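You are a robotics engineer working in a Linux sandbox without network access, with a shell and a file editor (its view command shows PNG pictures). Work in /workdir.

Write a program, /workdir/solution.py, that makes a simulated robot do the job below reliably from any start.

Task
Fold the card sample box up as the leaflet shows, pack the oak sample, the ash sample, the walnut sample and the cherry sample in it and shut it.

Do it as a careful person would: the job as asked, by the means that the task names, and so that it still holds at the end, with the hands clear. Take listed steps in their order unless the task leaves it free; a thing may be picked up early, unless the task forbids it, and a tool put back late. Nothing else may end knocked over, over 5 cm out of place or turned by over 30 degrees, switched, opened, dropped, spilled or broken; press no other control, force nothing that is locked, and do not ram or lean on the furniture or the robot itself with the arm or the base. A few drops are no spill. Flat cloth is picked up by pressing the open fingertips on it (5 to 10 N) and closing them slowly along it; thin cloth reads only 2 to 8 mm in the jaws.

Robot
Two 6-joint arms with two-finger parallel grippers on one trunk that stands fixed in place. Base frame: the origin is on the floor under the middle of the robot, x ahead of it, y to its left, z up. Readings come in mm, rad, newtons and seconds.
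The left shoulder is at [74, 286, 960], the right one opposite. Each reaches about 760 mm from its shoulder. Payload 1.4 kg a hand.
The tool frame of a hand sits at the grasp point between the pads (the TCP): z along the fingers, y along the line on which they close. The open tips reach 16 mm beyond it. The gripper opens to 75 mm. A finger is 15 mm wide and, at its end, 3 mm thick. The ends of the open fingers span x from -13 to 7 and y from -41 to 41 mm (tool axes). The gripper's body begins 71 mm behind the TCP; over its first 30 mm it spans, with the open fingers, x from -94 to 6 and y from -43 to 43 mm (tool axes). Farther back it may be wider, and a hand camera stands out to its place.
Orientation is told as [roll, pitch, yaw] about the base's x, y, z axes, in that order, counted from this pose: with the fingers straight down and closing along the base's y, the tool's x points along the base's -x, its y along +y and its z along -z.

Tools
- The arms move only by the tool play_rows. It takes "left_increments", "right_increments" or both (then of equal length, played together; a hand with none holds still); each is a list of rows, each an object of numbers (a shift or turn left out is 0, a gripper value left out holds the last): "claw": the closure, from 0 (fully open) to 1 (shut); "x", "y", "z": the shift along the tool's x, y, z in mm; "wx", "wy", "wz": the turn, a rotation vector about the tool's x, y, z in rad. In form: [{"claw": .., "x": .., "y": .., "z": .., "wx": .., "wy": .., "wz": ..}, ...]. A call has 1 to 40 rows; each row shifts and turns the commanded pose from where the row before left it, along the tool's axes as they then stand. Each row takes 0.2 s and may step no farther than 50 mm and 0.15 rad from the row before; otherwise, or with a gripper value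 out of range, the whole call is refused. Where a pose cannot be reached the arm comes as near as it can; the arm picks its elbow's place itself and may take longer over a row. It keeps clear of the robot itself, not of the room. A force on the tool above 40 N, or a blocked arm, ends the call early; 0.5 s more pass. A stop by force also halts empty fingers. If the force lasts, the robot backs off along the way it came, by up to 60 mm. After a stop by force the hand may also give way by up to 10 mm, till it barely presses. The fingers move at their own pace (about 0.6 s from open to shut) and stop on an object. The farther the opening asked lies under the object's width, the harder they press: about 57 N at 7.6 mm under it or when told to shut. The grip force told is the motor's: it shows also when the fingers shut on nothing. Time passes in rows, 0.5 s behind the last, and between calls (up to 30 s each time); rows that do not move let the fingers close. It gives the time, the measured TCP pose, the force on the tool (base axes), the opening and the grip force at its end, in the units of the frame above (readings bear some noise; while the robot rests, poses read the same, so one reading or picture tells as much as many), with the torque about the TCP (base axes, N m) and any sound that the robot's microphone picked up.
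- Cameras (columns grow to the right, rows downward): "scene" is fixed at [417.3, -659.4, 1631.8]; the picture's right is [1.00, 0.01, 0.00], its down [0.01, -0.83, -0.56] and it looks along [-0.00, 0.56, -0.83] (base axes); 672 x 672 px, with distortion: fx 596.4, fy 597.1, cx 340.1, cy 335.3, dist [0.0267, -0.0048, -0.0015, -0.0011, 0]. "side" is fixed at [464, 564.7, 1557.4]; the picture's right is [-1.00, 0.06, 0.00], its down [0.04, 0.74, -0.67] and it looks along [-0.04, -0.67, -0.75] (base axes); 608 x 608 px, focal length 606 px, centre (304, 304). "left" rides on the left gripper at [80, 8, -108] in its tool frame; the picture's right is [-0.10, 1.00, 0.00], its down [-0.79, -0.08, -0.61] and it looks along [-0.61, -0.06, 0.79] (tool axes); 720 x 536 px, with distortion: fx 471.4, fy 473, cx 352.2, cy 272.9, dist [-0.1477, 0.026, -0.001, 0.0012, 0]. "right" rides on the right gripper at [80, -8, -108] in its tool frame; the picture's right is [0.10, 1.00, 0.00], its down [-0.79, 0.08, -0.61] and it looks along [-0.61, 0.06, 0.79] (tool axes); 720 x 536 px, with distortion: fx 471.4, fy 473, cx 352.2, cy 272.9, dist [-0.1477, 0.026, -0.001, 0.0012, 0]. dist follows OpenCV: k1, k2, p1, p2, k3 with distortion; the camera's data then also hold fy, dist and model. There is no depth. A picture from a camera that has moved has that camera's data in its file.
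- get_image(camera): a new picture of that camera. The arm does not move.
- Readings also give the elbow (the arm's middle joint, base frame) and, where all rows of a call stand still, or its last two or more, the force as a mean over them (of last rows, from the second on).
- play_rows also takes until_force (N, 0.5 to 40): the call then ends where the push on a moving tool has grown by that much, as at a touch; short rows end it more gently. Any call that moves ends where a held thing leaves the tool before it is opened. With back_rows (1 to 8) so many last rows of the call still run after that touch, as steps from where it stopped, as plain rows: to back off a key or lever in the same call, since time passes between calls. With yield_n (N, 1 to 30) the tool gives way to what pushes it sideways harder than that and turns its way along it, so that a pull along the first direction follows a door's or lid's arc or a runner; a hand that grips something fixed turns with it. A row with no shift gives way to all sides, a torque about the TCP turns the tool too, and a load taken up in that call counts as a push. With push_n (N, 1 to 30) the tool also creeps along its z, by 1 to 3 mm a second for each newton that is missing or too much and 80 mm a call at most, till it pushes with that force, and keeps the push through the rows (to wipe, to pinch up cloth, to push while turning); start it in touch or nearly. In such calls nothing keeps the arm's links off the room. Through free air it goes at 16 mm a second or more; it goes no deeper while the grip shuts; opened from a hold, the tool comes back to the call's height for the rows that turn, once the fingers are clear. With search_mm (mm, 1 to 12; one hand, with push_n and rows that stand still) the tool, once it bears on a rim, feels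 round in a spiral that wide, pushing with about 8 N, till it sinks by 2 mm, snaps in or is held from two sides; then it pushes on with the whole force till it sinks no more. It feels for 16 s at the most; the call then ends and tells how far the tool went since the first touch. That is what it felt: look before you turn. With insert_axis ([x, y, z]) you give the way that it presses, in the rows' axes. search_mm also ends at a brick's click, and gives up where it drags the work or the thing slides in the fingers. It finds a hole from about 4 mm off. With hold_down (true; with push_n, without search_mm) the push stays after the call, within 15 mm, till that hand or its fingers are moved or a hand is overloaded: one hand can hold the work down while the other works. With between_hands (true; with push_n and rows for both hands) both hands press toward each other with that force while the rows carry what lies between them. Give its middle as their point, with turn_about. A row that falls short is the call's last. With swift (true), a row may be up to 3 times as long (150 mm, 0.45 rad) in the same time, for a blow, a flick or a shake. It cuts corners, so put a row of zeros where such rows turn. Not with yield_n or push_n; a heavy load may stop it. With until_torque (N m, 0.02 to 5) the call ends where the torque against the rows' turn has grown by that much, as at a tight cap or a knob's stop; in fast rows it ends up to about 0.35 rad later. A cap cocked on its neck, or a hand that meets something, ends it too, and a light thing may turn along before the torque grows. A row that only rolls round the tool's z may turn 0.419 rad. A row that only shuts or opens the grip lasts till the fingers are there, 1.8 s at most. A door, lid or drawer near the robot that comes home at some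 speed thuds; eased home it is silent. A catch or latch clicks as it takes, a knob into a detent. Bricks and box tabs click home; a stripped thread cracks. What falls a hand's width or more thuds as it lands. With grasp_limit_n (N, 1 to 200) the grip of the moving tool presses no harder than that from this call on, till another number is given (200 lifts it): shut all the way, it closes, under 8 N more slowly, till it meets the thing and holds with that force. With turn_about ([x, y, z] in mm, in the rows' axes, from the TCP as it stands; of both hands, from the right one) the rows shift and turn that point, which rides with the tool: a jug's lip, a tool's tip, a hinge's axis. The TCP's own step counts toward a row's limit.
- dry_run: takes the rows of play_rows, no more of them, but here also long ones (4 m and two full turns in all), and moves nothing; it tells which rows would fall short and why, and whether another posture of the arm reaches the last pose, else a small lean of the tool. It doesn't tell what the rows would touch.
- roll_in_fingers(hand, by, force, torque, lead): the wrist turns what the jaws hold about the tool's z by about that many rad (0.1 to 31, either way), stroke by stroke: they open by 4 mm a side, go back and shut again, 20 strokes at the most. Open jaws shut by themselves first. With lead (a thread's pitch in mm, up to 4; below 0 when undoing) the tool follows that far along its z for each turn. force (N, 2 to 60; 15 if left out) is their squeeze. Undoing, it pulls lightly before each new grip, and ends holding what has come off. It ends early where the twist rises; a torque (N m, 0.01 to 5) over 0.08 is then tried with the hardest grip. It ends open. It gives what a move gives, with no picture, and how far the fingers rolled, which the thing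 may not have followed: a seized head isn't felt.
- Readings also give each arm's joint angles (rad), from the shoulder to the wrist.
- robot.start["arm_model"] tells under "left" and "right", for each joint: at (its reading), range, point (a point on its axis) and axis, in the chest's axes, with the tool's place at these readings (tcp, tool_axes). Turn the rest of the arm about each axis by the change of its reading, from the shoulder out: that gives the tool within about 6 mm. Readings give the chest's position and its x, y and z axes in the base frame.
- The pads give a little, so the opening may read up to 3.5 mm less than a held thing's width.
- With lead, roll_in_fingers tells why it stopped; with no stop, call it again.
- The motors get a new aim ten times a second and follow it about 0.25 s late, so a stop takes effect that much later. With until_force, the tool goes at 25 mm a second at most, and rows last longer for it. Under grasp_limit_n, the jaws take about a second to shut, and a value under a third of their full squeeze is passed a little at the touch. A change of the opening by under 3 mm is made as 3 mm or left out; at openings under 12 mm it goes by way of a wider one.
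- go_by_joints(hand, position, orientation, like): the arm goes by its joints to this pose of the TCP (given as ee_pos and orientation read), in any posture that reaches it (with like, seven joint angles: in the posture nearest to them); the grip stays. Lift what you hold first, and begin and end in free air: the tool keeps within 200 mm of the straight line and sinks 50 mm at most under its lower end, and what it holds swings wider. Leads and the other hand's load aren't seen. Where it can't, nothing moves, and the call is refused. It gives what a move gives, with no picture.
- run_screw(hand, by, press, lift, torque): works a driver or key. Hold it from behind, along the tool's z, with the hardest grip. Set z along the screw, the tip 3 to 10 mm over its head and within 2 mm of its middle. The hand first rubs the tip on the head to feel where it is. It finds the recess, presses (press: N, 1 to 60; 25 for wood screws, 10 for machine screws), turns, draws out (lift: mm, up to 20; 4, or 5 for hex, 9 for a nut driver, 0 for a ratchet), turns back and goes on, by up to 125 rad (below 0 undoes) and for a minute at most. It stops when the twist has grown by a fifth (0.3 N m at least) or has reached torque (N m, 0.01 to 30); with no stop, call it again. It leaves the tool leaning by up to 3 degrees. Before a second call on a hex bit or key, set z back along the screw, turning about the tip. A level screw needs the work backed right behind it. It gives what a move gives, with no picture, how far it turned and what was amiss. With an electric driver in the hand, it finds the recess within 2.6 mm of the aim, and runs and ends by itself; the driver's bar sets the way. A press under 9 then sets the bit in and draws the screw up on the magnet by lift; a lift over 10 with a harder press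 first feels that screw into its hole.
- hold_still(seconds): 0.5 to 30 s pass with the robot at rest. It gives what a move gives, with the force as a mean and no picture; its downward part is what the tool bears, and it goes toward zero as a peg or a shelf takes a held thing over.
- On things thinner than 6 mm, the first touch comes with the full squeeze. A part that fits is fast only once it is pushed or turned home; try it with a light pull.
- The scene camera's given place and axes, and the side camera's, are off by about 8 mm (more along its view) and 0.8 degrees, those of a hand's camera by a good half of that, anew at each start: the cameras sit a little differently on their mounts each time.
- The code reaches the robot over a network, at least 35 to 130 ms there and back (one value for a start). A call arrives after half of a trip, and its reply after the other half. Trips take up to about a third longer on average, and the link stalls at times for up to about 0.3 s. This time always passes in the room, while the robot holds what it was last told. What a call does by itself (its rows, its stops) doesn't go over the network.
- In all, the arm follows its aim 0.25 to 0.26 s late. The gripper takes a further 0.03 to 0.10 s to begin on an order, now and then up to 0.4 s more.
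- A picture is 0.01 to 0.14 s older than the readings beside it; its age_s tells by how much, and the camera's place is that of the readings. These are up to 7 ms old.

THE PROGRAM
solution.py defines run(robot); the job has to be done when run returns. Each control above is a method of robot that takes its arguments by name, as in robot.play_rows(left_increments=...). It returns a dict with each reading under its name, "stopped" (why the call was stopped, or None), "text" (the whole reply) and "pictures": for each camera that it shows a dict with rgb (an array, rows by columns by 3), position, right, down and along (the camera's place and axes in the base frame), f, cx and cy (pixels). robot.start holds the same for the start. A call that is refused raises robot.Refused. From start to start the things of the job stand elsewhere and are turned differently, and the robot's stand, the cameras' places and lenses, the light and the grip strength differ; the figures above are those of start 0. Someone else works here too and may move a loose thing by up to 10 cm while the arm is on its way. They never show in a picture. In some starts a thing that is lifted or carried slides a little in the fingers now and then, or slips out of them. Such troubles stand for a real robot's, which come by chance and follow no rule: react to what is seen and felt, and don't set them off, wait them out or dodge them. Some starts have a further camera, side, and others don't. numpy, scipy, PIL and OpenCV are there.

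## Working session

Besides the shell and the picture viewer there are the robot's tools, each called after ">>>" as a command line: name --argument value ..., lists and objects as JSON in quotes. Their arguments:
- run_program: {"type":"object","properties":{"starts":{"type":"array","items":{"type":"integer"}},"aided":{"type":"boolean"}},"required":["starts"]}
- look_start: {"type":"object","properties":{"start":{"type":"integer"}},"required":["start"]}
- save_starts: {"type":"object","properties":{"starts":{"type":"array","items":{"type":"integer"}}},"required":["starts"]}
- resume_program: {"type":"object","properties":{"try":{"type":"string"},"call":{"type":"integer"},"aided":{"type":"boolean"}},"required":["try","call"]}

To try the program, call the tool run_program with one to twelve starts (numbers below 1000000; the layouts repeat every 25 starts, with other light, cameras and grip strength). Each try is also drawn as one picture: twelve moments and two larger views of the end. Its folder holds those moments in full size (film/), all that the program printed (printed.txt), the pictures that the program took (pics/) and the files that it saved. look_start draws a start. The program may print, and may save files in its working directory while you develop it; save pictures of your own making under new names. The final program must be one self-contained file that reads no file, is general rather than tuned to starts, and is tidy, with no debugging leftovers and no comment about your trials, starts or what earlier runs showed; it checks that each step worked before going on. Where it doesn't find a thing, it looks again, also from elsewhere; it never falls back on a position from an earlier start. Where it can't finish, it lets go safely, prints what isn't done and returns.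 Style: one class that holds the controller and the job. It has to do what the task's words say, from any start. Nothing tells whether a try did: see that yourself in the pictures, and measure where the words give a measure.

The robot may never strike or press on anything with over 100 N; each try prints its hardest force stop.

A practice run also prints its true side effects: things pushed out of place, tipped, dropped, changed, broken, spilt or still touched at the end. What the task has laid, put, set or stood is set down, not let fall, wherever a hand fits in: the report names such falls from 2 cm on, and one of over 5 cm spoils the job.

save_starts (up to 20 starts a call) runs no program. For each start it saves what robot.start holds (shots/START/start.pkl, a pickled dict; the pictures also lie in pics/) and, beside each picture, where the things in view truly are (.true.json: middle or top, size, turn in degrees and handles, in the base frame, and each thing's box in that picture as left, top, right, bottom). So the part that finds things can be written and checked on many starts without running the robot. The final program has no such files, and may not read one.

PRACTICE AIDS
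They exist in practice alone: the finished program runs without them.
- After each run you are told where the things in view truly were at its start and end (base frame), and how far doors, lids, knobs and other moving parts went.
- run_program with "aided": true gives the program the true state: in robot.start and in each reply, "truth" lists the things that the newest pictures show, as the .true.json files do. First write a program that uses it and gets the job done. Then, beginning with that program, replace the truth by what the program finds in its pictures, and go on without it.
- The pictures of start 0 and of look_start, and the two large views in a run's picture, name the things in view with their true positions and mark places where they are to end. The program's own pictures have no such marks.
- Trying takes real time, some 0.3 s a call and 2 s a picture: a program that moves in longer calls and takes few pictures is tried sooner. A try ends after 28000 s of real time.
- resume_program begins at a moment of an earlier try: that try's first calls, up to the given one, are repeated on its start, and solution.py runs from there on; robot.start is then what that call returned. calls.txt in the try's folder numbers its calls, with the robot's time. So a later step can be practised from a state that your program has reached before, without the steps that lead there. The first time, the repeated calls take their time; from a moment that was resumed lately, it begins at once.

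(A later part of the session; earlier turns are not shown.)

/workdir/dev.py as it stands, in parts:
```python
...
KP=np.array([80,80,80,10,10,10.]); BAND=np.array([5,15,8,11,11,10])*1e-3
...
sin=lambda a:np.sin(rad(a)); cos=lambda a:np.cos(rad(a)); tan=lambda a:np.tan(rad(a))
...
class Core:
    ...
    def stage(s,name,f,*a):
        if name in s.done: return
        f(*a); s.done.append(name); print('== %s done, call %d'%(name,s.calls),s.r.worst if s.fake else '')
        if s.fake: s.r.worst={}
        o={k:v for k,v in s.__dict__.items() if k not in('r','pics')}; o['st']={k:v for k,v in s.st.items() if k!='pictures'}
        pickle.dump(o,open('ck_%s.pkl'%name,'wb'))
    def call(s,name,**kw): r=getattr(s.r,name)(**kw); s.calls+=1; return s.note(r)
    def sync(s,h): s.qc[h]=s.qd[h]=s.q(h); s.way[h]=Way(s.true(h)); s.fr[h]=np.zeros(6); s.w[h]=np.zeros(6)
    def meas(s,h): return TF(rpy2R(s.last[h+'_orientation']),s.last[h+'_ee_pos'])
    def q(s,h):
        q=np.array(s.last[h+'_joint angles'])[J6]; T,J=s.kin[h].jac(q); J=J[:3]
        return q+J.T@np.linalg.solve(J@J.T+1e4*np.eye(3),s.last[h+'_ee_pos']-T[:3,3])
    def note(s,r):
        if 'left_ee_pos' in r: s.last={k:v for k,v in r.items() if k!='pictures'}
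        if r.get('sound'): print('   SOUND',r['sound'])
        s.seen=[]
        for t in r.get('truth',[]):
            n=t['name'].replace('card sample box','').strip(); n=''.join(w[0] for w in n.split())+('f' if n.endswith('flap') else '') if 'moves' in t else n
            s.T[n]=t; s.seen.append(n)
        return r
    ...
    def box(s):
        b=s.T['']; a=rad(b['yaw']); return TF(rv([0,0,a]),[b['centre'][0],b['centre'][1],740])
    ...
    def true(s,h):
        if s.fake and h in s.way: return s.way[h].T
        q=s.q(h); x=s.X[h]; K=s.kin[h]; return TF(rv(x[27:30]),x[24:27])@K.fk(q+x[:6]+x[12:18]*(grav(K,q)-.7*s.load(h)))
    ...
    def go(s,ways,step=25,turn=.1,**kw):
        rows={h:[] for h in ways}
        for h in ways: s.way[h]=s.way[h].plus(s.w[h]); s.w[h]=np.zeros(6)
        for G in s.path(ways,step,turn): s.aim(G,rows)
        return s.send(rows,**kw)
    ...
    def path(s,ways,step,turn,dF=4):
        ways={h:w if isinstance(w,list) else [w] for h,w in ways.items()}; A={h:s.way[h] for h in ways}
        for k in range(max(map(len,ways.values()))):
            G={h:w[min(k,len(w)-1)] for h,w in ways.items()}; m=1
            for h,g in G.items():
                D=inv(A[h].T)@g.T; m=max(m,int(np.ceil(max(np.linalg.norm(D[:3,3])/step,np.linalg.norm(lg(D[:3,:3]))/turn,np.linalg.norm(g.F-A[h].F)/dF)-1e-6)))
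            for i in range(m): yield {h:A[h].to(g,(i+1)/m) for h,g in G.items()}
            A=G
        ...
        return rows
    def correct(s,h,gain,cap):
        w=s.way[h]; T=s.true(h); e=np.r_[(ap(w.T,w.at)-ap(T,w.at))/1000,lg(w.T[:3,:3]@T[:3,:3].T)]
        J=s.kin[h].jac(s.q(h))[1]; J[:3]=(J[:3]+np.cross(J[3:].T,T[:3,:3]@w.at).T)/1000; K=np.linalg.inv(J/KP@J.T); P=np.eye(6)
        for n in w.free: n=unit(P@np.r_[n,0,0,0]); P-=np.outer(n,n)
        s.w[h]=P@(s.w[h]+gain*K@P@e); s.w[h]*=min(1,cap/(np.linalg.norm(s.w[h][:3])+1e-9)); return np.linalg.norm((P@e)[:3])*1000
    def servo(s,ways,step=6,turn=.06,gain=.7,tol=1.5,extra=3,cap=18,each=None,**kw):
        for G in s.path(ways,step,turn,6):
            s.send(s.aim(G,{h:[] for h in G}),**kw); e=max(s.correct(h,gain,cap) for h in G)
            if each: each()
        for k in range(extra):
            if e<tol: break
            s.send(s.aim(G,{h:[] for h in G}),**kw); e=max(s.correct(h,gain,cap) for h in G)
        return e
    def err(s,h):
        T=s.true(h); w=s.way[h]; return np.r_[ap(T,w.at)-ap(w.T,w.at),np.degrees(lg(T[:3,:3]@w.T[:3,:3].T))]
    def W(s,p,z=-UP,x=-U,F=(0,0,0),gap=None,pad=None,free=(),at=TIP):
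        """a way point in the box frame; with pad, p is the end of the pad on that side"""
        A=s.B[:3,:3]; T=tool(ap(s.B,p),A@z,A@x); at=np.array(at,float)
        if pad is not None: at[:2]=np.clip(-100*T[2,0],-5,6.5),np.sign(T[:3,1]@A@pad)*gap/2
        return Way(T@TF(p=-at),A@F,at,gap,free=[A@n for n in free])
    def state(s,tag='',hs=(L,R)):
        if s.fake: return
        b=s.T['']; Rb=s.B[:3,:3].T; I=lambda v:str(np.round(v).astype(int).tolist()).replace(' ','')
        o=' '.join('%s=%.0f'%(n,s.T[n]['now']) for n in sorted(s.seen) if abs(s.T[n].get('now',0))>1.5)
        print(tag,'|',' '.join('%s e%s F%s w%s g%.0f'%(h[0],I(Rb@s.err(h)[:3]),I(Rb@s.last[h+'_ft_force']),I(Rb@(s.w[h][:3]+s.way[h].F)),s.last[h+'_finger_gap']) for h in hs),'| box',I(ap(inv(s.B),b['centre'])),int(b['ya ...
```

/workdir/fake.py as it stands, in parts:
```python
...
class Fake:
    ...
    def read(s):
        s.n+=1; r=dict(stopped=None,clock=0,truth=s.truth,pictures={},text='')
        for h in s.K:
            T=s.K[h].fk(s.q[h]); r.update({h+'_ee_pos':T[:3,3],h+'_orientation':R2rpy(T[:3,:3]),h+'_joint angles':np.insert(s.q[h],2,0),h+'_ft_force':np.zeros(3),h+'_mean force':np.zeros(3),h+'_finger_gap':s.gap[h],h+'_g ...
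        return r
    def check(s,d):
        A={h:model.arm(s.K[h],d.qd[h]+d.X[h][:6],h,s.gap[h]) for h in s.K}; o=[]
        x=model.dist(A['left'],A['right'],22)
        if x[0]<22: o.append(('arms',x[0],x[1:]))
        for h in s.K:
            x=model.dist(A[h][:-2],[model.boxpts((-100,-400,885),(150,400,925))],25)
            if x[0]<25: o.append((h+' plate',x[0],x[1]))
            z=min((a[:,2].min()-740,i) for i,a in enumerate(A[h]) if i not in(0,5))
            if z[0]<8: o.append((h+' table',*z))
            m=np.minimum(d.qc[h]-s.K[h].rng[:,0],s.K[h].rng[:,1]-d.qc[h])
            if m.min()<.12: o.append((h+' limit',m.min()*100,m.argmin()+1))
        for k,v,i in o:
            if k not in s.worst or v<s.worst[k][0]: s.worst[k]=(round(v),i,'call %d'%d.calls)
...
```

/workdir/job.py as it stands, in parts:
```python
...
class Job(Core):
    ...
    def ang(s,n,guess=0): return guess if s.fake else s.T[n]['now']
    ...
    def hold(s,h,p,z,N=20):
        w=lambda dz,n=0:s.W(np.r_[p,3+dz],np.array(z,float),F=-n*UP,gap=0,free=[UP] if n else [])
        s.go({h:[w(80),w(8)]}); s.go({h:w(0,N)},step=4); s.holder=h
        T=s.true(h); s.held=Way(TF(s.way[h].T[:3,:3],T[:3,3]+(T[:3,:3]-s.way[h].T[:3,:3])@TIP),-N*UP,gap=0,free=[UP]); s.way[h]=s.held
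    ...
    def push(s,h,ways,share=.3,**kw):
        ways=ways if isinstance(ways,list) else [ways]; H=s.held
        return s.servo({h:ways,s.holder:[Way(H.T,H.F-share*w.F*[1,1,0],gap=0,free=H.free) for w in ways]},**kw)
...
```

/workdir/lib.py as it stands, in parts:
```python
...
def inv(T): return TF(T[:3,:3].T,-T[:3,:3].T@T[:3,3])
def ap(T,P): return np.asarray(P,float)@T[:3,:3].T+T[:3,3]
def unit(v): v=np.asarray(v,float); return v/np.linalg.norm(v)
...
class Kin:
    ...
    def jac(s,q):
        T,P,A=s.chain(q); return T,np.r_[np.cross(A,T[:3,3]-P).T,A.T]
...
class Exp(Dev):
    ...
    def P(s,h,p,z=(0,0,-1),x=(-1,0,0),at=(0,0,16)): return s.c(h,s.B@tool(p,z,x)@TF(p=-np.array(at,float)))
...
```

>>> resume_program --try "029_start12" --call 31 --aided true

```text
start 12: the program crashed; ended at 96 s after 70 calls; force stops 0; side effects: none; picture: runs/032_start12/film.png
truly, at the start (base frame, mm): card sample box middle [445.0, -132.0, 741.0], turned 14.0 degrees; oak sample middle [467.0, -399.0, 748.0], turned -169.0 degrees; card sample box inside top [445.0, -130.0, 743.0], turned 14.0 degrees; ash sample middle [367.0, -400.0, 748.0], turned 130.0 degrees; walnut sample middle [411.0, 349.0, 748.0], turned 45.0 degrees; cherry sample middle [485.0, 234.0, 748.0], turned 20.0 degrees; card sample box left side middle [333.0, -160.0, 741.0], turned to 0.0 degrees (shut 90.0, open 0.0); card sample box left front ear middle [358.0, -259.0, 741.0], turned to -0.0 degrees (shut 90.0, open 0.0); card sample box front wall middle [470.0, -229.0, 741.0], turned to -0.0 degrees (shut 90.0, open 0.0); card sample box left lid wing middle [294.0, 36.0, 741.0], turned to 0.0 degrees (shut 90.0, open 0.0); card sample box left back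 ear middle [308.0, -63.0, 741.0], turned to 0.0 degrees (shut 90.0, open 0.0); card sample box wall top middle [477.0, -256.0, 741.0], turned to -0.0 degrees (shut 90.0, open 0.0); card sample box inner wall middle [483.0, -282.0, 741.0], turned to 0.0 degrees (shut 90.0, open 0.0); card sample box lid middle [397.0, 59.0, 741.0], turned to 0.0 degrees (shut 90.0, open 0.0); card sample box back wall middle [420.0, -34.0, 741.0], turned to -0.0 degrees (shut 90.0, open 0.0); card sample box lid flap middle [374.0, 147.0, 741.0], turned to 0.0 degrees (shut 90.0, open 0.0)
truly, at the end (base frame, mm): card sample box middle [407.0, -109.0, 742.0], turned 7.0 degrees; oak sample middle [467.0, -399.0, 748.0], turned -169.0 degrees; card sample box inside top [407.0, -108.0, 743.0], turned 7.0 degrees; ash sample middle [367.0, -400.0, 748.0], turned 130.0 degrees; walnut sample middle [411.0, 349.0, 748.0], turned 45.0 degrees; cherry sample middle [485.0, 234.0, 748.0], turned 20.0 degrees; card sample box back wall middle [395.0, -9.0, 742.0], turned to 0.0 degrees (shut 90.0, open 0.0); card sample box left side middle [293.0, -123.0, 742.0], turned to 0.1 degrees (shut 90.0, open 0.0); card sample box left front ear middle [305.0, -225.0, 742.0], turned to 0.0 degrees (shut 90.0, open 0.0); card sample box left back ear middle [281.0, -23.0, 742.0], turned to 0.0 degrees (shut 90.0, open 0.0); card sample box front wall middle [419.0, -209.0, 742.0], turned to 0.0 degrees (shut 90.0, open 0.0); card sample box wall top middle [423.0, -236.0, 742.0], turned to -0.0 degrees (shut 90.0, open 0.0); card sample box right back ear middle [510.0, 4.0, 742.0], turned to 0.0 degrees (shut 90.0, open 0.0); card sample box right side middle [522.0, -95.0, 742.0], turned to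 0.0 degrees (shut 90.0, open 0.0); card sample box lid middle [384.0, 86.0, 742.0], turned to -0.0 degrees (shut 90.0, open 0.0); card sample box inner wall middle [426.0, -263.0, 742.0], turned to 0.1 degrees (shut 90.0, open 0.0)
truly, parts that move: card sample box left side turns from 90 (shut) to 0 (open) degrees: 0 at the start, 0 to 11.5 on the way, 0.1 at the end; card sample box left front ear turns from 90 (shut) to 0 (open) degrees: -0 at the start, -0 to -0 on the way, 0 at the end; card sample box front wall turns from 90 (shut) to 0 (open) degrees: -0 at the start, -0 to -0 on the way, 0 at the end; card sample box left lid wing turns from 90 (shut) to 0 (open) degrees: 0 at the start, 0 to 0 on the way, 0 at the end; card sample box left back ear turns from 90 (shut) to 0 (open) degrees: 0 at the start, 0 to 0 on the way, 0 at the end; card sample box wall top turns from 90 (shut) to 0 (open) degrees: -0 at the start, -0.1 to -0 on the way, -0 at the end; card sample box inner wall turns from 90 (shut) to 0 (open) degrees: 0 at the start, 0 to 0.1 on the way, 0.1 at the end; card sample box lid turns from 90 (shut) to 0 (open) degrees: 0 at the start, 0 to 0 on the way, -0 at the end
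the last pose from here)
gap 0 F3 | r e[0,0,2] F[-5,0,3] w[3,0,1] g0 | box [0,0,1] 1  
  z-6 | r e[0,0,1] F[-3,0,-1] w[3,1,0] g0 | box [0,0,1] 1  ls=4
  z-2 | r e[0,1,0] F[-1,2,-6] w[3,2,0] g0 | box [0,0,1] 1  ls=7
  z2 | r e[0,0,-1] F[-4,0,-6] w[3,3,2] g0 | box [0,0,1] 1  ls=11
   creep [11.0, 11.2, 11.5] [-4.1, -1.0, -5.5]
off | r e[1,-4,-2] F[1,1,3] w[0,1,0] g0 | box [0,0,1] 1  
gap 0 F7 | r e[1,3,2] F[-5,-1,4] w[7,-2,1] g0 | box [1,1,1] 2  
  z-6 | r e[1,2,2] F[-6,2,-4] w[7,-1,-1] g0 | box [2,1,1] 2  ls=5
  z-2 | r e[2,2,0] F[-6,2,-7] w[7,-1,-1] g0 | box [2,1,1] 2  ls=7
  z2 | r e[3,1,1] F[-3,1,-5] w[7,0,-2] g0 | box [2,1,1] 2  ls=11
   creep [10.9, 11.0, 11.1] [-2.5, 1.0, -5.3]
off | r e[-6,1,0] F[-1,0,2] w[4,-5,6] g0 | box [2,1,1] 3  
gap 75 F3 | r e[-2,1,-1] F[-10,0,-2] w[3,-3,3] g75 | box [0,0,1] 3  
  z-6 | r e[-3,0,-4] F[-7,1,-13] w[3,-4,8] g75 | box [0,0,1] 3  
  z-2 | r e[-4,-2,-2] F[-14,-2,-12] w[3,-4,11] g75 | box [0,0,1] 3  
STOPPED | l e[15,-7,10] F[2,-1,0] w[0,1,-22] g0 r e[23,-3,10] F[1,-1,2] w[3,-4,11] g75 | box [9,6,2] 7  
stopped in row 1 (right hand): the arm was blocked; the commanded pose is now the measured one []
Traceback (most recent call last):
  File "solution.py", line 5, in run
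    s.stage('exp',exp,s)
    ~~~~~~~^^^^^^^^^^^^^
  File "/workdir/dev.py", line 32, in stage
    f(*a); s.done.append(name); print('== %s done, call %d'%(name,s.calls),s.r.worst if s.fake else '')
    ~^^^^
  File "solution.py", line 30, in exp
    s.push(h,Q(141,zz,F*U,[U]),extra=0); s.state('  z%d'%zz,[h])
    ~~~~~~^^^^^^^^^^^^^^^^^^^^^^^^^^^^^
  File "/workdir/job.py", line 29, in push
    return s.servo({h:ways,s.holder:[Way(H.T,H.F-share*w.F*[1,1,0],gap=0,free=H.free) for w in ways]},**kw)
           ~~~~~~~^^^^^^^^^^^^^^^^^^^^^^^^^^^^^^^^^^^^^^^^^^^^^^^^^^^^^^^^^^^^^^^^^^^^^^^^^^^^^^^^^^^^^^^^^
  File "/workdir/dev.py", line 111, in servo
    s.send(s.aim(G,{h:[] for h in G}),**kw); e=max(s.correct(h,gain,cap) for h in G)
    ~~~~~~^^^^^^^^^^^^^^^^^^^^^^^^^^^^^^^^^
  File "/workdir/dev.py", line 72, in send
    if r['stopped'] or short: s.state('STOPPED'); print(r['stopped'],short); raise RuntimeError('stop')
                                                                             ^^^^^^^^^^^^^^^^^^^^^^^^^^
RuntimeError: stop
```

```bash
cd /workdir && head -12 runs/032_start12/printed.txt
```

```text
resumed runs/029_start12/ck_place.pkl
side [(-150, 760, 200, True), (-150, 810, 180, True), (-150, 860, 160, True), (-150, 950, None, False), (-420, 760, 200, True), (-420, 860, 190, False)]
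side12 [(-150, 760, 220, True), (-150, 810, 190, True), (-150, 860, 160, True), (-150, 950, None, False), (-420, 760, 320, False), (-420, 860, 320, False)]
back [(-150, 760, 160, True), (-150, 810, 160, True), (-150, 860, 160, True), (-150, 950, None, False), (-420, 760, 160, True), (-420, 860, 160, True)]
back20 [(-150, 760, 290, True), (-150, 810, 180, True), (-150, 860, 160, True), (-150, 950, None, False), (-420, 760, 290, True), (-420, 860, 160, True)]
right hand would fall short: row 19, 20, 21, 22, 23, 24 (row 19: the arm would meet the robot's body; short by 11.0 mm and 0.0 rad; no clear posture reaches the last pose from here)
gap 0 F3 | r e[0,0,2] F[-5,0,3] w[3,0,1] g0 | box [0,0,1] 1  
  z-6 | r e[0,0,1] F[-3,0,-1] w[3,1,0] g0 | box [0,0,1] 1  ls=4
  z-2 | r e[0,1,0] F[-1,2,-6] w[3,2,0] g0 | box [0,0,1] 1  ls=7
  z2 | r e[0,0,-1] F[-4,0,-6] w[3,3,2] g0 | box [0,0,1] 1  ls=11
   creep [11.0, 11.2, 11.5] [-4.1, -1.0, -5.5]
off | r e[1,-4,-2] F[1,1,3] w[0,1,0] g0 | box [0,0,1] 1  
```

```bash
cd /workdir
sed -i 's/(-100,-400,885),(150,400,925)/(-100,-470,780),(140,470,830)/; s/925))\],25)/830))],35)/; s/830))\],25)/830))],35)/; s/if x\[0\]<25: o.append((h+. plate/if x[0]<35: o.append((h+'"'"' plate/' fake.py
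cat > solution.py <<'E'
import sys,re; sys.path.insert(0,'/workdir')
from job import *
def run(robot):
    s=Job(robot,12)
    s.stage('exp',exp,s)
def exp(s):
    s.B=s.box(); h=R; s.go({h:s.W([60,-130,80],[0,.35,-1],x=-V,gap=75)})
    s.hold(L,[-50,30],[.2,-.4,-1],20); o=U
    for nm,gap,lean,tilt,xf in(('pad',75,7,20,0),('pad',75,7,5,0),('yface',0,13,22,0),('xface',0,3,15,1)):
        x=-V; z=-UP*cos(lean)-o*sin(lean); z,x=z*cos(tilt)-x*sin(tilt),x*cos(tilt)+z*sin(tilt)
        if xf: P=lambda p,F=(0,0,0),free=():s.W(p,z,-U,F,0,None,free,[6.5,0,16])
        else: P=lambda p,F=(0,0,0),free=():s.W(p+o*(0 if gap else 2.3),z,x,F,gap,o,free)
        c=np.array([91.6,-25,1.5]); Lp=47.8; e=c+o*Lp-1.2*UP
        s.go({h:P(e+o*7+25*UP)})
        for N in(4,7):
            s.B=s.box(); s.go({h:P(e+o*7+10*UP)}); s.servo({h:P(e+o*7+5*UP)}); s.push(h,P(e+o*6,-4*UP,[UP]),extra=0); e0=s.err(h)[:3]
            s.push(h,[P(e,-3*UP-4*o,[UP,o]),P(e,-2*UP-N*o,[UP,o])],extra=0); e1=s.err(h)[:3]; f1=s.last['right_ft_force']; W=[]; A=[]
            for a in (3,6,9,12,15,18):
                r=o*cos(a)+UP*sin(a); t=UP*cos(a)-o*sin(a); W.append(P(c+Lp*r-1.2*t+UP*e1[2],-N*r+a/8*t,[r]))
            s.push(h,W,extra=0,step=8,each=lambda:A.append('%.0f(%.0f,%.0f)'%(s.ang('rs'),*s.err(h)[[0,2]])))
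            print(nm,tilt,N,e0,e1,f1,' '.join(A),s.last['right_ft_force'],ap(inv(s.B),s.T['']['centre'])[:2])
            s.go({h:[P(e+14*UP),P(e+o*7+16*UP)]})
E
CK=place python3 fake.py 12 | tail -1; grep -n plate fake.py
```

```text
pad 5 7 [0. 0. 0.] [0. 0. 0.] [0. 0. 0.] 0(0,0) 0(0,0) 0(0,0) 0(0,0) 0(0,0) 0(0,0) [0. 0. 0.] [0. 0.]
23:            if x[0]<35: o.append((h+' plate',x[0],x[1]))Traceback (most recent call last):
  File "/workdir/fake.py", line 44, in <module>
    r=Fake(int(sys.argv[1])); os.chdir('/tmp'); runpy.run_path('/workdir/solution.py')['run'](r)
                                                ~~~~~~~~~~~~~~~~~~~~~~~~~~~~~~~~~~~~~~~~~~~~~^^^
  File "/workdir/solution.py", line 5, in run
    s.stage('exp',exp,s)
    ~~~~~~~^^^^^^^^^^^^^
  File "/workdir/dev.py", line 32, in stage
    f(*a); s.done.append(name); print('== %s done, call %d'%(name,s.calls),s.r.worst if s.fake else '')
    ~^^^^
  File "/workdir/solution.py", line 14, in exp
    s.go({h:P(e+o*7+25*UP)})
    ~~~~^^^^^^^^^^^^^^^^^^^^
  File "/workdir/dev.py", line 77, in go
    for G in s.path(ways,step,turn): s.aim(G,rows)
                                     ~~~~~^^^^^^^^
  File "/workdir/dev.py", line 97, in aim
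    q,tau=s.solve(h,w.plus(s.w[h]),s.qd[h]); s.fr[h]=np.clip(s.fr[h]+(q-s.qd[h])/.003,-1,1); s.qd[h]=q; s.way[h]=w
          ~~~~~~~^^^^^^^^^^^^^^^^^^^^^^^^^^
  File "/workdir/dev.py", line 61, in solve
    if e>3: raise RuntimeError('UNREACH %s %s %d %s'%(h,G[:3,3],e,np.round(qt,2).tolist()))
            ^^^^^^^^^^^^^^^^^^^^^^^^^^^^^^^^^^^^^^^^^^^^^^^^^^^^^^^^^^^^^^^^^^^^^^^^^^^^^^^
RuntimeError: UNREACH right [ 540.  -135.9  775.1] 10 [0.32, 1.5, 0.15, 1.54, 1.29, -1.26]
```

```bash
cd /workdir && sed -i "s/('yface',0,13,22,0),('xface',0,3,15,1)/('xface',0,2,25,1),/; s/s.go({h:P(e+o\*7+25\*UP)})/s.go({h:P(e+o*7+20*UP)})/; s/1),):/1)):/" solution.py && CK=place python3 fake.py 12 2>&1 | tail -1
```

```text
RuntimeError: UNREACH right [ 524.6 -135.2  772.5] 26 [0.36, 1.42, 0.33, 1.48, 1.4, -1.04]
```

```bash
cd /workdir && sed -i "s/('xface',0,2,25,1)/('pad',75,13,25,0)/; s/for N in(4,7)/for N in(4,8)/" solution.py && CK=place python3 fake.py 12 2>&1 | tail -1
```

```text
== exp done, call 109 {'right limit': (1, np.int64(4), 'call 76')}
```

>>> resume_program --try "029_start12" --call 31 --aided true

```text
start 12: the program crashed; ended at 56 s after 14 calls; force stops 0; side effects: sample box is still touched; picture: runs/033_start12/film.png
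truly, at the start (base frame, mm): card sample box middle [445.0, -132.0, 741.0], turned 14.0 degrees; oak sample middle [467.0, -399.0, 748.0], turned -169.0 degrees; card sample box inside top [445.0, -130.0, 743.0], turned 14.0 degrees; ash sample middle [367.0, -400.0, 748.0], turned 130.0 degrees; walnut sample middle [411.0, 349.0, 748.0], turned 45.0 degrees; cherry sample middle [485.0, 234.0, 748.0], turned 20.0 degrees; card sample box left side middle [333.0, -160.0, 741.0], turned to 0.0 degrees (shut 90.0, open 0.0); card sample box left front ear middle [358.0, -259.0, 741.0], turned to -0.0 degrees (shut 90.0, open 0.0); card sample box front wall middle [470.0, -229.0, 741.0], turned to -0.0 degrees (shut 90.0, open 0.0); card sample box left lid wing middle [294.0, 36.0, 741.0], turned to 0.0 degrees (shut 90.0, open 0.0); card sample box left back ear middle [308.0, -63.0, 741.0], turned to 0.0 degrees (shut 90.0, open 0.0); card sample box wall top middle [477.0, -256.0, 741.0], turned to -0.0 degrees (shut 90.0, open 0.0); card sample box inner wall middle [483.0, -282.0, 741.0], turned to 0.0 degrees (shut 90.0, open 0.0); card sample box lid middle [397.0, 59.0, 741.0], turned to 0.0 degrees (shut 90.0, open 0.0); card sample box back wall middle [420.0, -34.0, 741.0], turned to -0.0 degrees (shut 90.0, open 0.0); card sample box lid flap middle [374.0, 147.0, 741.0], turned to 0.0 degrees (shut 90.0, open 0.0)
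truly, at the end (base frame, mm): card sample box middle [376.0, -115.0, 741.0], turned -3.0 degrees; oak sample middle [467.0, -399.0, 748.0], turned -169.0 degrees; card sample box inside top [376.0, -113.0, 743.0], turned -3.0 degrees; ash sample middle [367.0, -400.0, 748.0], turned 130.0 degrees; walnut sample middle [411.0, 349.0, 748.0], turned 45.0 degrees; cherry sample middle [485.0, 234.0, 748.0], turned 20.0 degrees; card sample box back wall middle [382.0, -14.0, 741.0], turned to 0.0 degrees (shut 90.0, open 0.0); card sample box left side middle [261.0, -107.0, 742.0], turned to 0.0 degrees (shut 90.0, open 0.0); card sample box front wall middle [370.0, -215.0, 742.0], turned to 0.1 degrees (shut 90.0, open 0.0); card sample box left back ear middle [267.0, -7.0, 742.0], turned to 0.1 degrees (shut 90.0, open 0.0); card sample box right side middle [491.0, -122.0, 742.0], turned to 0.3 degrees (shut 90.0, open 0.0); card sample box wall top middle [368.0, -242.0, 742.0], turned to -0.0 degrees (shut 90.0, open 0.0); card sample box right front ear middle [485.0, -224.0, 742.0], turned to 0.0 degrees (shut 90.0, open 0.0); card sample box inner wall middle [367.0, -269.0, 742.0], turned to 0.1 degrees (shut 90.0, open 0.0); card sample box left front ear middle [254.0, -210.0, 742.0], turned to 0.1 degrees (shut 90.0, open 0.0); card sample box right back ear middle [497.0, -22.0, 742.0], turned to 0.0 degrees (shut 90.0, open 0.0)
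truly, parts that move: card sample box left side turns from 90 (shut) to 0 (open) degrees: 0 at the start, 0 to 0 on the way, 0 at the end; card sample box left front ear turns from 90 (shut) to 0 (open) degrees: -0 at the start, -0 to 0.1 on the way, 0.1 at the end; card sample box front wall turns from 90 (shut) to 0 (open) degrees: -0 at the start, -0 to 0.1 on the way, 0.1 at the end; card sample box left lid wing turns from 90 (shut) to 0 (open) degrees: 0 at the start, 0 to 0 on the way, 0 at the end; card sample box left back ear turns from 90 (shut) to 0 (open) degrees: 0 at the start, 0 to 0.1 on the way, 0.1 at the end; card sample box wall top turns from 90 (shut) to 0 (open) degrees: -0 at the start, -0 to -0 on the way, -0 at the end; card sample box inner wall turns from 90 (shut) to 0 (open) degrees: 0 at the start, 0 to 0.1 on the way, 0.1 at the end; card sample box lid turns from 90 (shut) to 0 (open) degrees: 0 at the start, 0 to 0 on the way, -0 at the end
resumed runs/029_start12/ck_place.pkl
STOPPED | l e[-9,6,0] F[-3,3,20] w[5,-3,-20] g0 r e[-98,-15,-4] F[-4,0,1] w[-4,16,9] g75 | box [-20,1,1] -3  
None ['right hand out of reach, approached as far as the arm can: row 9 (row 9: the arm would meet the other arm; short by 9.0 mm and 0.035 rad)']
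Traceback (most recent call last):
  File "solution.py", line 5, in run
    s.stage('exp',exp,s)
    ~~~~~~~^^^^^^^^^^^^^
  File "/workdir/dev.py", line 32, in stage
    f(*a); s.done.append(name); print('== %s done, call %d'%(name,s.calls),s.r.worst if s.fake else '')
    ~^^^^
  File "solution.py", line 20, in exp
    s.push(h,W,extra=0,step=8,each=lambda:A.append('%.0f(%.0f,%.0f)'%(s.ang('rs'),*s.err(h)[[0,2]])))
    ~~~~~~^^^^^^^^^^^^^^^^^^^^^^^^^^^^^^^^^^^^^^^^^^^^^^^^^^^^^^^^^^^^^^^^^^^^^^^^^^^^^^^^^^^^^^^^^^^
  File "/workdir/job.py", line 29, in push
    return s.servo({h:ways,s.holder:[Way(H.T,H.F-share*w.F*[1,1,0],gap=0,free=H.free) for w in ways]},**kw)
           ~~~~~~~^^^^^^^^^^^^^^^^^^^^^^^^^^^^^^^^^^^^^^^^^^^^^^^^^^^^^^^^^^^^^^^^^^^^^^^^^^^^^^^^^^^^^^^^^
  File "/workdir/dev.py", line 111, in servo
    s.send(s.aim(G,{h:[] for h in G}),**kw); e=max(s.correct(h,gain,cap) for h in G)
    ~~~~~~^^^^^^^^^^^^^^^^^^^^^^^^^^^^^^^^^
  File "/workdir/dev.py", line 72, in send
    if r['stopped'] or short: s.state('STOPPED'); print(r['stopped'],short); raise RuntimeError('stop')
                                                                             ^^^^^^^^^^^^^^^^^^^^^^^^^^
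RuntimeError: stop
```

```bash
cd /workdir && python3 - <<'E'
s=open('dev.py').read()
s=s.replace("""    def call(s,name,**kw): r=getattr(s.r,name)(**kw); s.calls+=1; return s.note(r)""","""    def call(s,name,**kw):
        r=getattr(s.r,name)(**kw); s.calls+=1; s.note(r)
        if not s.fake and hasattr(s,'B'):
            with open('trace.txt','a') as f: s.state(str(s.calls),file=f,full=True)
        return r""")
a=s.index("    def state(")
s=s[:a]+'''    def state(s,tag='',hs=(L,R),file=None,full=False):
        if s.fake: return
        b=s.T['']; Rb=s.B[:3,:3].T; I=lambda v:str(np.round(v).astype(int).tolist()).replace(' ','')
        o=' '.join('%s=%.0f'%(n,s.T[n]['now']) for n in sorted(s.seen) if abs(s.T[n].get('now',0))>1.5)
        more=lambda h:'p%s r%s m%s '%(I(ap(inv(s.B),ap(s.way[h].T,s.way[h].at))),I(Rb@s.err(h)[3:]),I(Rb@s.w[h][3:]*10)) if full else ''
        print(tag,'|',' | '.join('%s %se%s F%s w%s g%.0f'%(h[0],more(h),I(Rb@s.err(h)[:3]),I(Rb@s.last[h+'_ft_force']),I(Rb@(s.w[h][:3]+s.way[h].F)),s.last[h+'_finger_gap']) for h in hs),'| box',I(ap(inv(s.B),b['centre'])),int(b['yaw']),b['tilt'] or '',o,file=file)
'''
open('dev.py','w').write(s)
E
cat > tr.sh <<'E'
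#!/bin/bash
# tr.sh FROM TO [l|r] : trace of the last run
d=$(ls -d /workdir/runs/* | tail -1)
awk -F' \\| ' -v a=$1 -v b=$2 -v h=$3 '$1+0>=a && $1+0<=b {if(h=="l")print $1,$2,$4; else if(h=="r")print $1,$3,$4; else print}' $d/trace.txt
E
chmod +x tr.sh
python3 - <<'E'
s=open('/workdir/solution.py').read()
s=s.replace("    s.stage('exp',exp,s)","    try: s.stage('exp',exp,s)\n    except RuntimeError as e: print(e)")
open('/workdir/solution.py','w').write(s)
E
```

```text
(no output)
```

>>> resume_program --try "029_start12" --call 31 --aided true

```text
start 12: the program ran to its end; ended at 92 s after 34 calls; force stops 0; side effects: sample box is still touched; picture: runs/034_start12/film.png
truly, at the start (base frame, mm): card sample box middle [445.0, -132.0, 741.0], turned 14.0 degrees; oak sample middle [467.0, -399.0, 748.0], turned -169.0 degrees; card sample box inside top [445.0, -130.0, 743.0], turned 14.0 degrees; ash sample middle [367.0, -400.0, 748.0], turned 130.0 degrees; walnut sample middle [411.0, 349.0, 748.0], turned 45.0 degrees; cherry sample middle [485.0, 234.0, 748.0], turned 20.0 degrees; card sample box left side middle [333.0, -160.0, 741.0], turned to 0.0 degrees (shut 90.0, open 0.0); card sample box left front ear middle [358.0, -259.0, 741.0], turned to -0.0 degrees (shut 90.0, open 0.0); card sample box front wall middle [470.0, -229.0, 741.0], turned to -0.0 degrees (shut 90.0, open 0.0); card sample box left lid wing middle [294.0, 36.0, 741.0], turned to 0.0 degrees (shut 90.0, open 0.0); card sample box left back ear middle [308.0, -63.0, 741.0], turned to 0.0 degrees (shut 90.0, open 0.0); card sample box wall top middle [477.0, -256.0, 741.0], turned to -0.0 degrees (shut 90.0, open 0.0); card sample box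 inner wall middle [483.0, -282.0, 741.0], turned to 0.0 degrees (shut 90.0, open 0.0); card sample box lid middle [397.0, 59.0, 741.0], turned to 0.0 degrees (shut 90.0, open 0.0); card sample box back wall middle [420.0, -34.0, 741.0], turned to -0.0 degrees (shut 90.0, open 0.0); card sample box lid flap middle [374.0, 147.0, 741.0], turned to 0.0 degrees (shut 90.0, open 0.0)
truly, at the end (base frame, mm): card sample box middle [380.0, -114.0, 741.0], turned -2.0 degrees; oak sample middle [467.0, -399.0, 748.0], turned -169.0 degrees; card sample box inside top [380.0, -113.0, 743.0], turned -2.0 degrees; ash sample middle [367.0, -400.0, 748.0], turned 130.0 degrees; walnut sample middle [411.0, 349.0, 748.0], turned 45.0 degrees; cherry sample middle [485.0, 234.0, 748.0], turned 20.0 degrees; card sample box left side middle [265.0, -110.0, 742.0], turned to 0.1 degrees (shut 90.0, open 0.0); card sample box back wall middle [384.0, -14.0, 742.0], turned to 0.0 degrees (shut 90.0, open 0.0); card sample box front wall middle [377.0, -215.0, 742.0], turned to 0.1 degrees (shut 90.0, open 0.0); card sample box left back ear middle [268.0, -10.0, 742.0], turned to 0.0 degrees (shut 90.0, open 0.0); card sample box right side middle [496.0, -119.0, 742.0], turned to 0.0 degrees (shut 90.0, open 0.0); card sample box wall top middle [376.0, -242.0, 742.0], turned to -0.0 degrees (shut 90.0, open 0.0); card sample box right front ear middle [492.0, -221.0, 742.0], turned to 0.0 degrees (shut 90.0, open 0.0); card sample box inner wall middle [375.0, -269.0, 742.0], turned to 0.1 degrees (shut 90.0, open 0.0); card sample box left front ear middle [261.0, -212.0, 742.0], turned to 0.0 degrees (shut 90.0, open 0.0); card sample box right back ear middle [499.0, -18.0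, 742.0], turned to 0.0 degrees (shut 90.0, open 0.0)
truly, parts that move: card sample box left side turns from 90 (shut) to 0 (open) degrees: 0 at the start, 0 to 0.1 on the way, 0.1 at the end; card sample box left front ear turns from 90 (shut) to 0 (open) degrees: -0 at the start, -0 to -0 on the way, 0 at the end; card sample box front wall turns from 90 (shut) to 0 (open) degrees: -0 at the start, -0 to 0.1 on the way, 0.1 at the end; card sample box left lid wing turns from 90 (shut) to 0 (open) degrees: 0 at the start, 0 to 0 on the way, 0 at the end; card sample box left back ear turns from 90 (shut) to 0 (open) degrees: 0 at the start, 0 to 0 on the way, 0 at the end; card sample box wall top turns from 90 (shut) to 0 (open) degrees: -0 at the start, -0.1 to -0 on the way, -0 at the end; card sample box inner wall turns from 90 (shut) to 0 (open) degrees: 0 at the start, 0 to 0.1 on the way, 0.1 at the end; card sample box lid turns from 90 (shut) to 0 (open) degrees: 0 at the start, -0.1 to 0 on the way, -0 at the end
resumed runs/029_start12/ck_place.pkl
pad 20 4 [-2.5  0.2 -0.5] [93.5  7.3 38.2] [-5.5, -0.7, -0.4] 0(-120,-2) 0(138,87) 0(-124,-10) 0(136,86) 0(-113,-13) 0(134,84) 0(-104,-15) 0(132,86) 0(-107,-21) 0(128,89) 0(-107,-24) [5.1, 0.5, 2.1] [0. 1.]
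STOPPED | l e[-7,4,1] F[-1,1,20] w[5,-5,-20] g0 | r e[-99,-12,-4] F[9,1,4] w[-8,18,3] g75 | box [-16,1,1] -2  
None ['right hand out of reach, approached as far as the arm can: row 9 (row 9: the arm would meet the other arm; short by 5.0 mm and 0.017 rad)']
stop
```

```bash
cd /workdir && ./tr.sh 33 60
```

```text
33 | l p[-50,30,11] r[0,0,0] m[0,0,0] e[0,-1,0] F[-1,1,2] w[0,0,0] g0 | r p[60,-130,80] r[0,0,0] m[0,0,0] e[-1,1,-1] F[-2,0,1] w[0,0,0] g75 | box [0,0,2] 1  
34 | l p[-50,30,3] r[1,1,0] m[0,0,0] e[-4,4,0] F[0,0,25] w[0,0,-20] g0 | r p[60,-130,80] r[0,0,0] m[0,0,0] e[-1,1,-1] F[-4,1,0] w[0,0,0] g75 | box [0,0,1] 1  
35 | l p[-54,34,3] r[1,1,0] m[0,0,0] e[0,0,0] F[-1,1,25] w[0,0,-20] g0 | r p[146,-25,20] r[0,0,0] m[0,0,0] e[1,0,4] F[-6,-2,1] w[0,0,0] g75 | box [0,0,1] 1  
36 | l p[-54,34,3] r[1,1,0] m[0,0,0] e[0,0,0] F[-1,1,25] w[0,0,-20] g0 | r p[146,-25,10] r[0,0,0] m[0,0,0] e[1,2,3] F[-7,-2,0] w[0,0,0] g75 | box [0,0,1] 1  
37 | l p[-54,34,3] r[1,1,0] m[0,0,0] e[0,0,0] F[0,1,25] w[0,0,-20] g0 | r p[146,-25,5] r[0,0,0] m[0,0,0] e[1,2,1] F[2,0,1] w[0,0,0] g75 | box [0,0,1] 1  
38 | l p[-54,34,3] r[1,1,0] m[0,0,0] e[0,0,0] F[0,1,24] w[0,0,-20] g0 | r p[146,-25,5] r[0,0,0] m[-2,12,2] e[0,2,1] F[0,0,2] w[4,1,0] g75 | box [0,0,1] 1  
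39 | l p[-54,34,3] r[1,1,0] m[0,0,0] e[0,0,0] F[0,1,25] w[0,0,-20] g0 | r p[146,-25,5] r[0,0,0] m[-3,18,4] e[0,1,0] F[-4,0,2] w[7,1,0] g75 | box [0,0,1] 1  
40 | l p[-54,34,3] r[0,0,0] m[0,0,0] e[0,0,0] F[3,-3,18] w[0,0,-20] g0 | r p[145,-25,0] r[0,1,0] m[-8,39,8] e[-2,0,-1] F[0,0,10] w[14,2,-4] g75 | box [0,0,1] 1  
41 | l p[-54,34,3] r[0,0,1] m[5,5,-2] e[2,0,1] F[1,-2,19] w[3,-2,-20] g0 | r p[139,-25,0] r[0,1,0] m[-6,32,7] e[-2,0,1] F[12,1,2] w[8,2,-3] g75 | box [0,0,1] 1  
42 | l p[-54,34,3] r[0,0,0] m[8,8,-4] e[2,0,2] F[0,0,18] w[4,-3,-20] g0 | r p[139,-25,0] r[1,-21,1] m[9,-39,-6] e[94,6,38] F[-6,-1,0] w[-4,-4,-2] g75 | box [0,0,1] 1  
43 | l p[-54,34,3] r[0,0,0] m[11,11,-5] e[1,0,2] F[-2,1,18] w[5,-4,-20] g0 | r p[139,-25,7] r[-3,26,-5] m[-56,214,22] e[-120,-14,-2] F[7,-1,3] w[-4,18,-2] g75 | box [-1,0,1] 1  
44 | l p[-54,34,3] r[0,0,1] m[9,10,-5] e[3,0,1] F[-1,0,18] w[5,-3,-20] g0 | r p[139,-25,14] r[1,-32,-2] m[28,-199,-47] e[138,4,87] F[-8,-1,-2] w[-4,-17,5] g75 | box [0,1,1] 1  
45 | l p[-54,34,3] r[0,-1,0] m[6,9,-6] e[3,0,2] F[0,0,18] w[4,-2,-20] g0 | r p[139,-25,21] r[-4,27,-5] m[-48,173,3] e[-124,-12,-10] F[6,1,1] w[-4,16,7] g75 | box [0,1,1] 1  
46 | l p[-54,34,3] r[0,0,0] m[3,7,-5] e[1,1,1] F[2,-2,17] w[3,-1,-20] g0 | r p[139,-25,27] r[1,-31,-2] m[30,-185,-43] e[136,3,86] F[-7,-1,-2] w[-4,-17,5] g75 | box [0,1,1] 1  
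47 | l p[-54,34,3] r[0,0,0] m[3,5,-5] e[0,0,0] F[1,-1,18] w[2,-1,-20] g0 | r p[139,-25,34] r[-4,25,-5] m[-46,168,4] e[-113,-8,-13] F[2,1,1] w[-5,15,10] g75 | box [0,1,1] 1  
48 | l p[-54,34,3] r[0,0,0] m[4,6,-4] e[0,0,1] F[1,-1,19] w[2,-1,-20] g0 | r p[139,-25,41] r[1,-31,-2] m[33,-193,-46] e[134,4,84] F[-8,-1,-3] w[-4,-18,4] g75 | box [0,1,1] 1  
49 | l p[-54,34,3] r[0,0,0] m[5,5,-4] e[1,0,1] F[0,0,18] w[2,-2,-20] g0 | r p[139,-25,44] r[-3,23,-5] m[-45,163,6] e[-104,-8,-15] F[5,1,0] w[-5,14,11] g75 | box [0,1,1] 1  
50 | l p[-54,34,3] r[0,0,0] m[7,5,-4] e[-1,1,0] F[3,-4,18] w[2,-2,-20] g0 | r p[139,-25,46] r[1,-32,-2] m[33,-189,-45] e[132,4,86] F[-5,1,-2] w[-5,-17,6] g75 | box [0,1,1] 1  
51 | l p[-54,34,3] r[0,0,0] m[12,8,-5] e[1,-1,2] F[1,0,18] w[3,-4,-20] g0 | r p[139,-25,48] r[-3,24,-5] m[-53,193,7] e[-107,-8,-21] F[-6,-2,0] w[-5,17,6] g75 | box [0,1,1] 1  
52 | l p[-54,34,3] r[0,0,0] m[13,9,-4] e[0,0,1] F[2,-1,18] w[3,-4,-20] g0 | r p[138,-25,51] r[2,-30,-2] m[26,-151,-36] e[128,5,89] F[-8,-2,-2] w[-7,-14,12] g75 | box [0,1,1] 1  
53 | l p[-54,34,3] r[0,0,0] m[15,11,-5] e[1,-1,2] F[0,0,18] w[4,-5,-20] g0 | r p[137,-25,53] r[-3,24,-5] m[-58,211,12] e[-107,-5,-24] F[5,0,2] w[-4,18,1] g75 | box [0,1,1] 1  
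54 | l p[-54,34,3] r[0,0,0] m[14,11,-4] e[1,-1,2] F[-1,0,18] w[4,-4,-20] g0 | r p[146,-25,16] r[0,0,0] m[0,0,0] e[0,0,0] F[-11,-3,1] w[0,0,0] g75 | box [0,1,1] 1  
55 | l p[-54,33,3] r[0,-1,0] m[14,11,-4] e[1,-1,2] F[0,0,17] w[4,-4,-20] g0 | r p[146,-25,10] r[0,0,0] m[0,0,0] e[2,0,1] F[-1,-1,1] w[0,0,0] g75 | box [0,0,1] 1  
56 | l p[-54,33,3] r[0,-1,0] m[14,11,-4] e[1,-1,2] F[1,-1,18] w[4,-4,-20] g0 | r p[146,-25,5] r[0,0,0] m[0,0,0] e[2,0,1] F[-2,-1,2] w[0,0,0] g75 | box [0,0,1] 1  
57 | l p[-54,33,3] r[0,-1,0] m[14,11,-4] e[1,-1,2] F[1,0,19] w[4,-4,-20] g0 | r p[146,-25,5] r[0,0,0] m[4,-18,-3] e[-1,0,-3] F[3,0,0] w[-7,-1,0] g75 | box [0,0,1] 1  
58 | l p[-54,33,3] r[0,-1,0] m[14,11,-4] e[1,-1,2] F[0,1,18] w[4,-4,-20] g0 | r p[146,-25,5] r[0,0,0] m[-2,6,0] e[-1,0,-2] F[-11,-3,2] w[2,1,1] g75 | box [0,0,1] 1  
59 | l p[-54,33,3] r[0,0,0] m[14,11,-4] e[1,-1,2] F[0,1,18] w[4,-4,-20] g0 | r p[146,-25,5] r[0,0,0] m[-1,-2,-1] e[0,0,-2] F[-6,-3,0] w[-1,0,1] g75 | box [0,0,1] 1  
60 | l p[-54,33,3] r[0,0,0] m[14,11,-4] e[0,0,1] F[1,1,18] w[3,-4,-20] g0 | r p[145,-25,0] r[0,0,0] m[-3,4,0] e[-1,-1,0] F[4,0,5] w[1,1,-2] g75 | box [0,0,1] 1  
```

```bash
cd /workdir
python3 - <<'E'
s=open('dev.py').read()
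a=s.index("    def correct("); b=s.index("    def servo(")
s=s[:a]+'''    def lever(s,h):
        T,J=s.kin[h].jac(s.q(h)); return (J[:3]+np.cross(J[3:].T,T[:3,:3]@s.way[h].at).T)/1000
    def force(s,h): return np.linalg.lstsq(s.lever(h).T/(KP*BAND)[:,None],(s.qc[h]-s.q(h))/BAND,rcond=None)[0]
    def correct(s,h,gain,cap):
        w=s.way[h]; e=(ap(w.T,w.at)-ap(s.true(h),w.at))/1000; J=s.lever(h); K=np.linalg.inv(J/KP@J.T); P=np.eye(3)
        for n in w.free: n=unit(P@n); P-=np.outer(n,n)
        f=P@(s.w[h][:3]+gain*K@P@e); s.w[h][:3]=f*min(1,cap/(np.linalg.norm(f)+1e-9)); return np.linalg.norm(P@e)*1000
'''+s[b:]
s=s.replace("I(Rb@s.last[h+'_ft_force'])","str(np.round(Rb@s.force(h),1).tolist()).replace(' ','')").replace("'p%s r%s m%s '","'p%s r%s '").replace(",I(Rb@s.w[h][3:]*10))",")").replace("cap=18","cap=10")
open('dev.py','w').write(s)
s=open('solution.py').read()
s=s.replace("s.last['right_ft_force']","s.force(h)")
open('solution.py','w').write(s)
E
CK=place python3 fake.py 12 2>&1 | tail -1
```

```text
== exp done, call 109 {'right limit': (1, np.int64(4), 'call 76')}
```

>>> resume_program --try "029_start12" --call 31 --aided true

```text
start 12: the program ran to its end; ended at 92 s after 61 calls; force stops 0; side effects: sample box is still touched; sample box right side is still touched; picture: runs/035_start12/film.png
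truly, at the start (base frame, mm): card sample box middle [445.0, -132.0, 741.0], turned 14.0 degrees; oak sample middle [467.0, -399.0, 748.0], turned -169.0 degrees; card sample box inside top [445.0, -130.0, 743.0], turned 14.0 degrees; ash sample middle [367.0, -400.0, 748.0], turned 130.0 degrees; walnut sample middle [411.0, 349.0, 748.0], turned 45.0 degrees; cherry sample middle [485.0, 234.0, 748.0], turned 20.0 degrees; card sample box left side middle [333.0, -160.0, 741.0], turned to 0.0 degrees (shut 90.0, open 0.0); card sample box left front ear middle [358.0, -259.0, 741.0], turned to -0.0 degrees (shut 90.0, open 0.0); card sample box front wall middle [470.0, -229.0, 741.0], turned to -0.0 degrees (shut 90.0, open 0.0); card sample box left lid wing middle [294.0, 36.0, 741.0], turned to 0.0 degrees (shut 90.0, open 0.0); card sample box left back ear middle [308.0, -63.0, 741.0], turned to 0.0 degrees (shut 90.0, open 0.0); card sample box wall top middle [477.0, -256.0, 741.0], turned to -0.0 degrees (shut 90.0, open 0.0); card sample box inner wall middle [483.0, -282.0, 741.0], turned to 0.0 degrees (shut 90.0, open 0.0); card sample box lid middle [397.0, 59.0, 741.0], turned to 0.0 degrees (shut 90.0, open 0.0); card sample box back wall middle [420.0, -34.0, 741.0], turned to -0.0 degrees (shut 90.0, open 0.0); card sample box lid flap middle [374.0, 147.0, 741.0], turned to 0.0 degrees (shut 90.0, open 0.0)
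truly, at the end (base frame, mm): card sample box middle [387.0, -119.0, 741.0], turned -3.0 degrees; oak sample middle [467.0, -399.0, 748.0], turned -169.0 degrees; card sample box inside top [387.0, -118.0, 743.0], turned -3.0 degrees; ash sample middle [367.0, -400.0, 748.0], turned 130.0 degrees; walnut sample middle [411.0, 349.0, 748.0], turned 45.0 degrees; cherry sample middle [485.0, 234.0, 748.0], turned 20.0 degrees; card sample box right side middle [503.0, -125.0, 743.0], turned to 4.5 degrees (shut 90.0, open 0.0); card sample box left side middle [272.0, -114.0, 742.0], turned to 0.0 degrees (shut 90.0, open 0.0); card sample box back wall middle [392.0, -19.0, 741.0], turned to 0.0 degrees (shut 90.0, open 0.0); card sample box left back ear middle [277.0, -14.0, 742.0], turned to 0.0 degrees (shut 90.0, open 0.0); card sample box right front ear middle [497.0, -228.0, 743.0], turned to 0.0 degrees (shut 90.0, open 0.0); card sample box right back ear middle [508.0, -25.0, 743.0], turned to 0.0 degrees (shut 90.0, open 0.0); card sample box front wall middle [382.0, -220.0, 742.0], turned to 0.0 degrees (shut 90.0, open 0.0); card sample box wall top middle [381.0, -247.0, 742.0], turned to -0.1 degrees (shut 90.0, open 0.0); card sample box left front ear middle [267.0, -216.0, 742.0], turned to 0.0 degrees (shut 90.0, open 0.0); card sample box lid middle [397.0, 77.0, 742.0], turned to -0.0 degrees (shut 90.0, open 0.0)
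truly, parts that move: card sample box left side turns from 90 (shut) to 0 (open) degrees: 0 at the start, 0 to 0 on the way, 0 at the end; card sample box left front ear turns from 90 (shut) to 0 (open) degrees: -0 at the start, -0 to -0 on the way, 0 at the end; card sample box front wall turns from 90 (shut) to 0 (open) degrees: -0 at the start, -0 to 0.1 on the way, 0 at the end; card sample box left lid wing turns from 90 (shut) to 0 (open) degrees: 0 at the start, 0 to 0 on the way, 0 at the end; card sample box left back ear turns from 90 (shut) to 0 (open) degrees: 0 at the start, 0 to 0 on the way, 0 at the end; card sample box wall top turns from 90 (shut) to 0 (open) degrees: -0 at the start, -0.1 to -0 on the way, -0.1 at the end; card sample box inner wall turns from 90 (shut) to 0 (open) degrees: 0 at the start, 0 to 0.1 on the way, 0.1 at the end; card sample box lid turns from 90 (shut) to 0 (open) degrees: 0 at the start, 0 to 0 on the way, -0 at the end
resumed runs/029_start12/ck_place.pkl
pad 20 4 [-1.   0.4  0.1] [-2.7 -0.6 -0.4] [-4.3 -0.1  0.2] 3(-2,1) 3(-2,-2) 4(-2,-4) 6(-2,-5) 10(-2,-3) -0(-37,-0) [-1.2  0.5  1.9] [-1.  0.]
pad 20 8 [-2.3 -1.4 -0.7] [-2.4 -0.6  0.8] [-8.8 -0.3  0.1] 1(-4,-3) 5(-4,-2) 5(-4,-4) 9(-3,-3) 14(-4,-2) 14(-4,-3) [-9.1  1.1  3. ] [-4.  -0.9]
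pad 5 4 [1.9 1.2 0.9] [-2.   3.2 -0.3] [-3.9 -0.3 -0.8] 0(-2,-2) 3(-2,-2) 6(-2,-2) 0(-26,2) 0(-39,-2) 0(-40,-6) [-0.3  0.6 -0.1] [-2. -1.]
STOPPED | l e[-2,0,1] F[5.3,-2.0,-19.9] w[4,-2,-20] g0 | r e[-2,0,-5] F[-8.4,0.2,3.4] w[-8,-1,1] g75 | box [-2,-1,1] -3  rs=4
None ['right hand out of reach, approached as far as the arm can: row 1 (row 1: the arm would meet the other arm; short by 4.0 mm and 0.0 rad)']
stop
```

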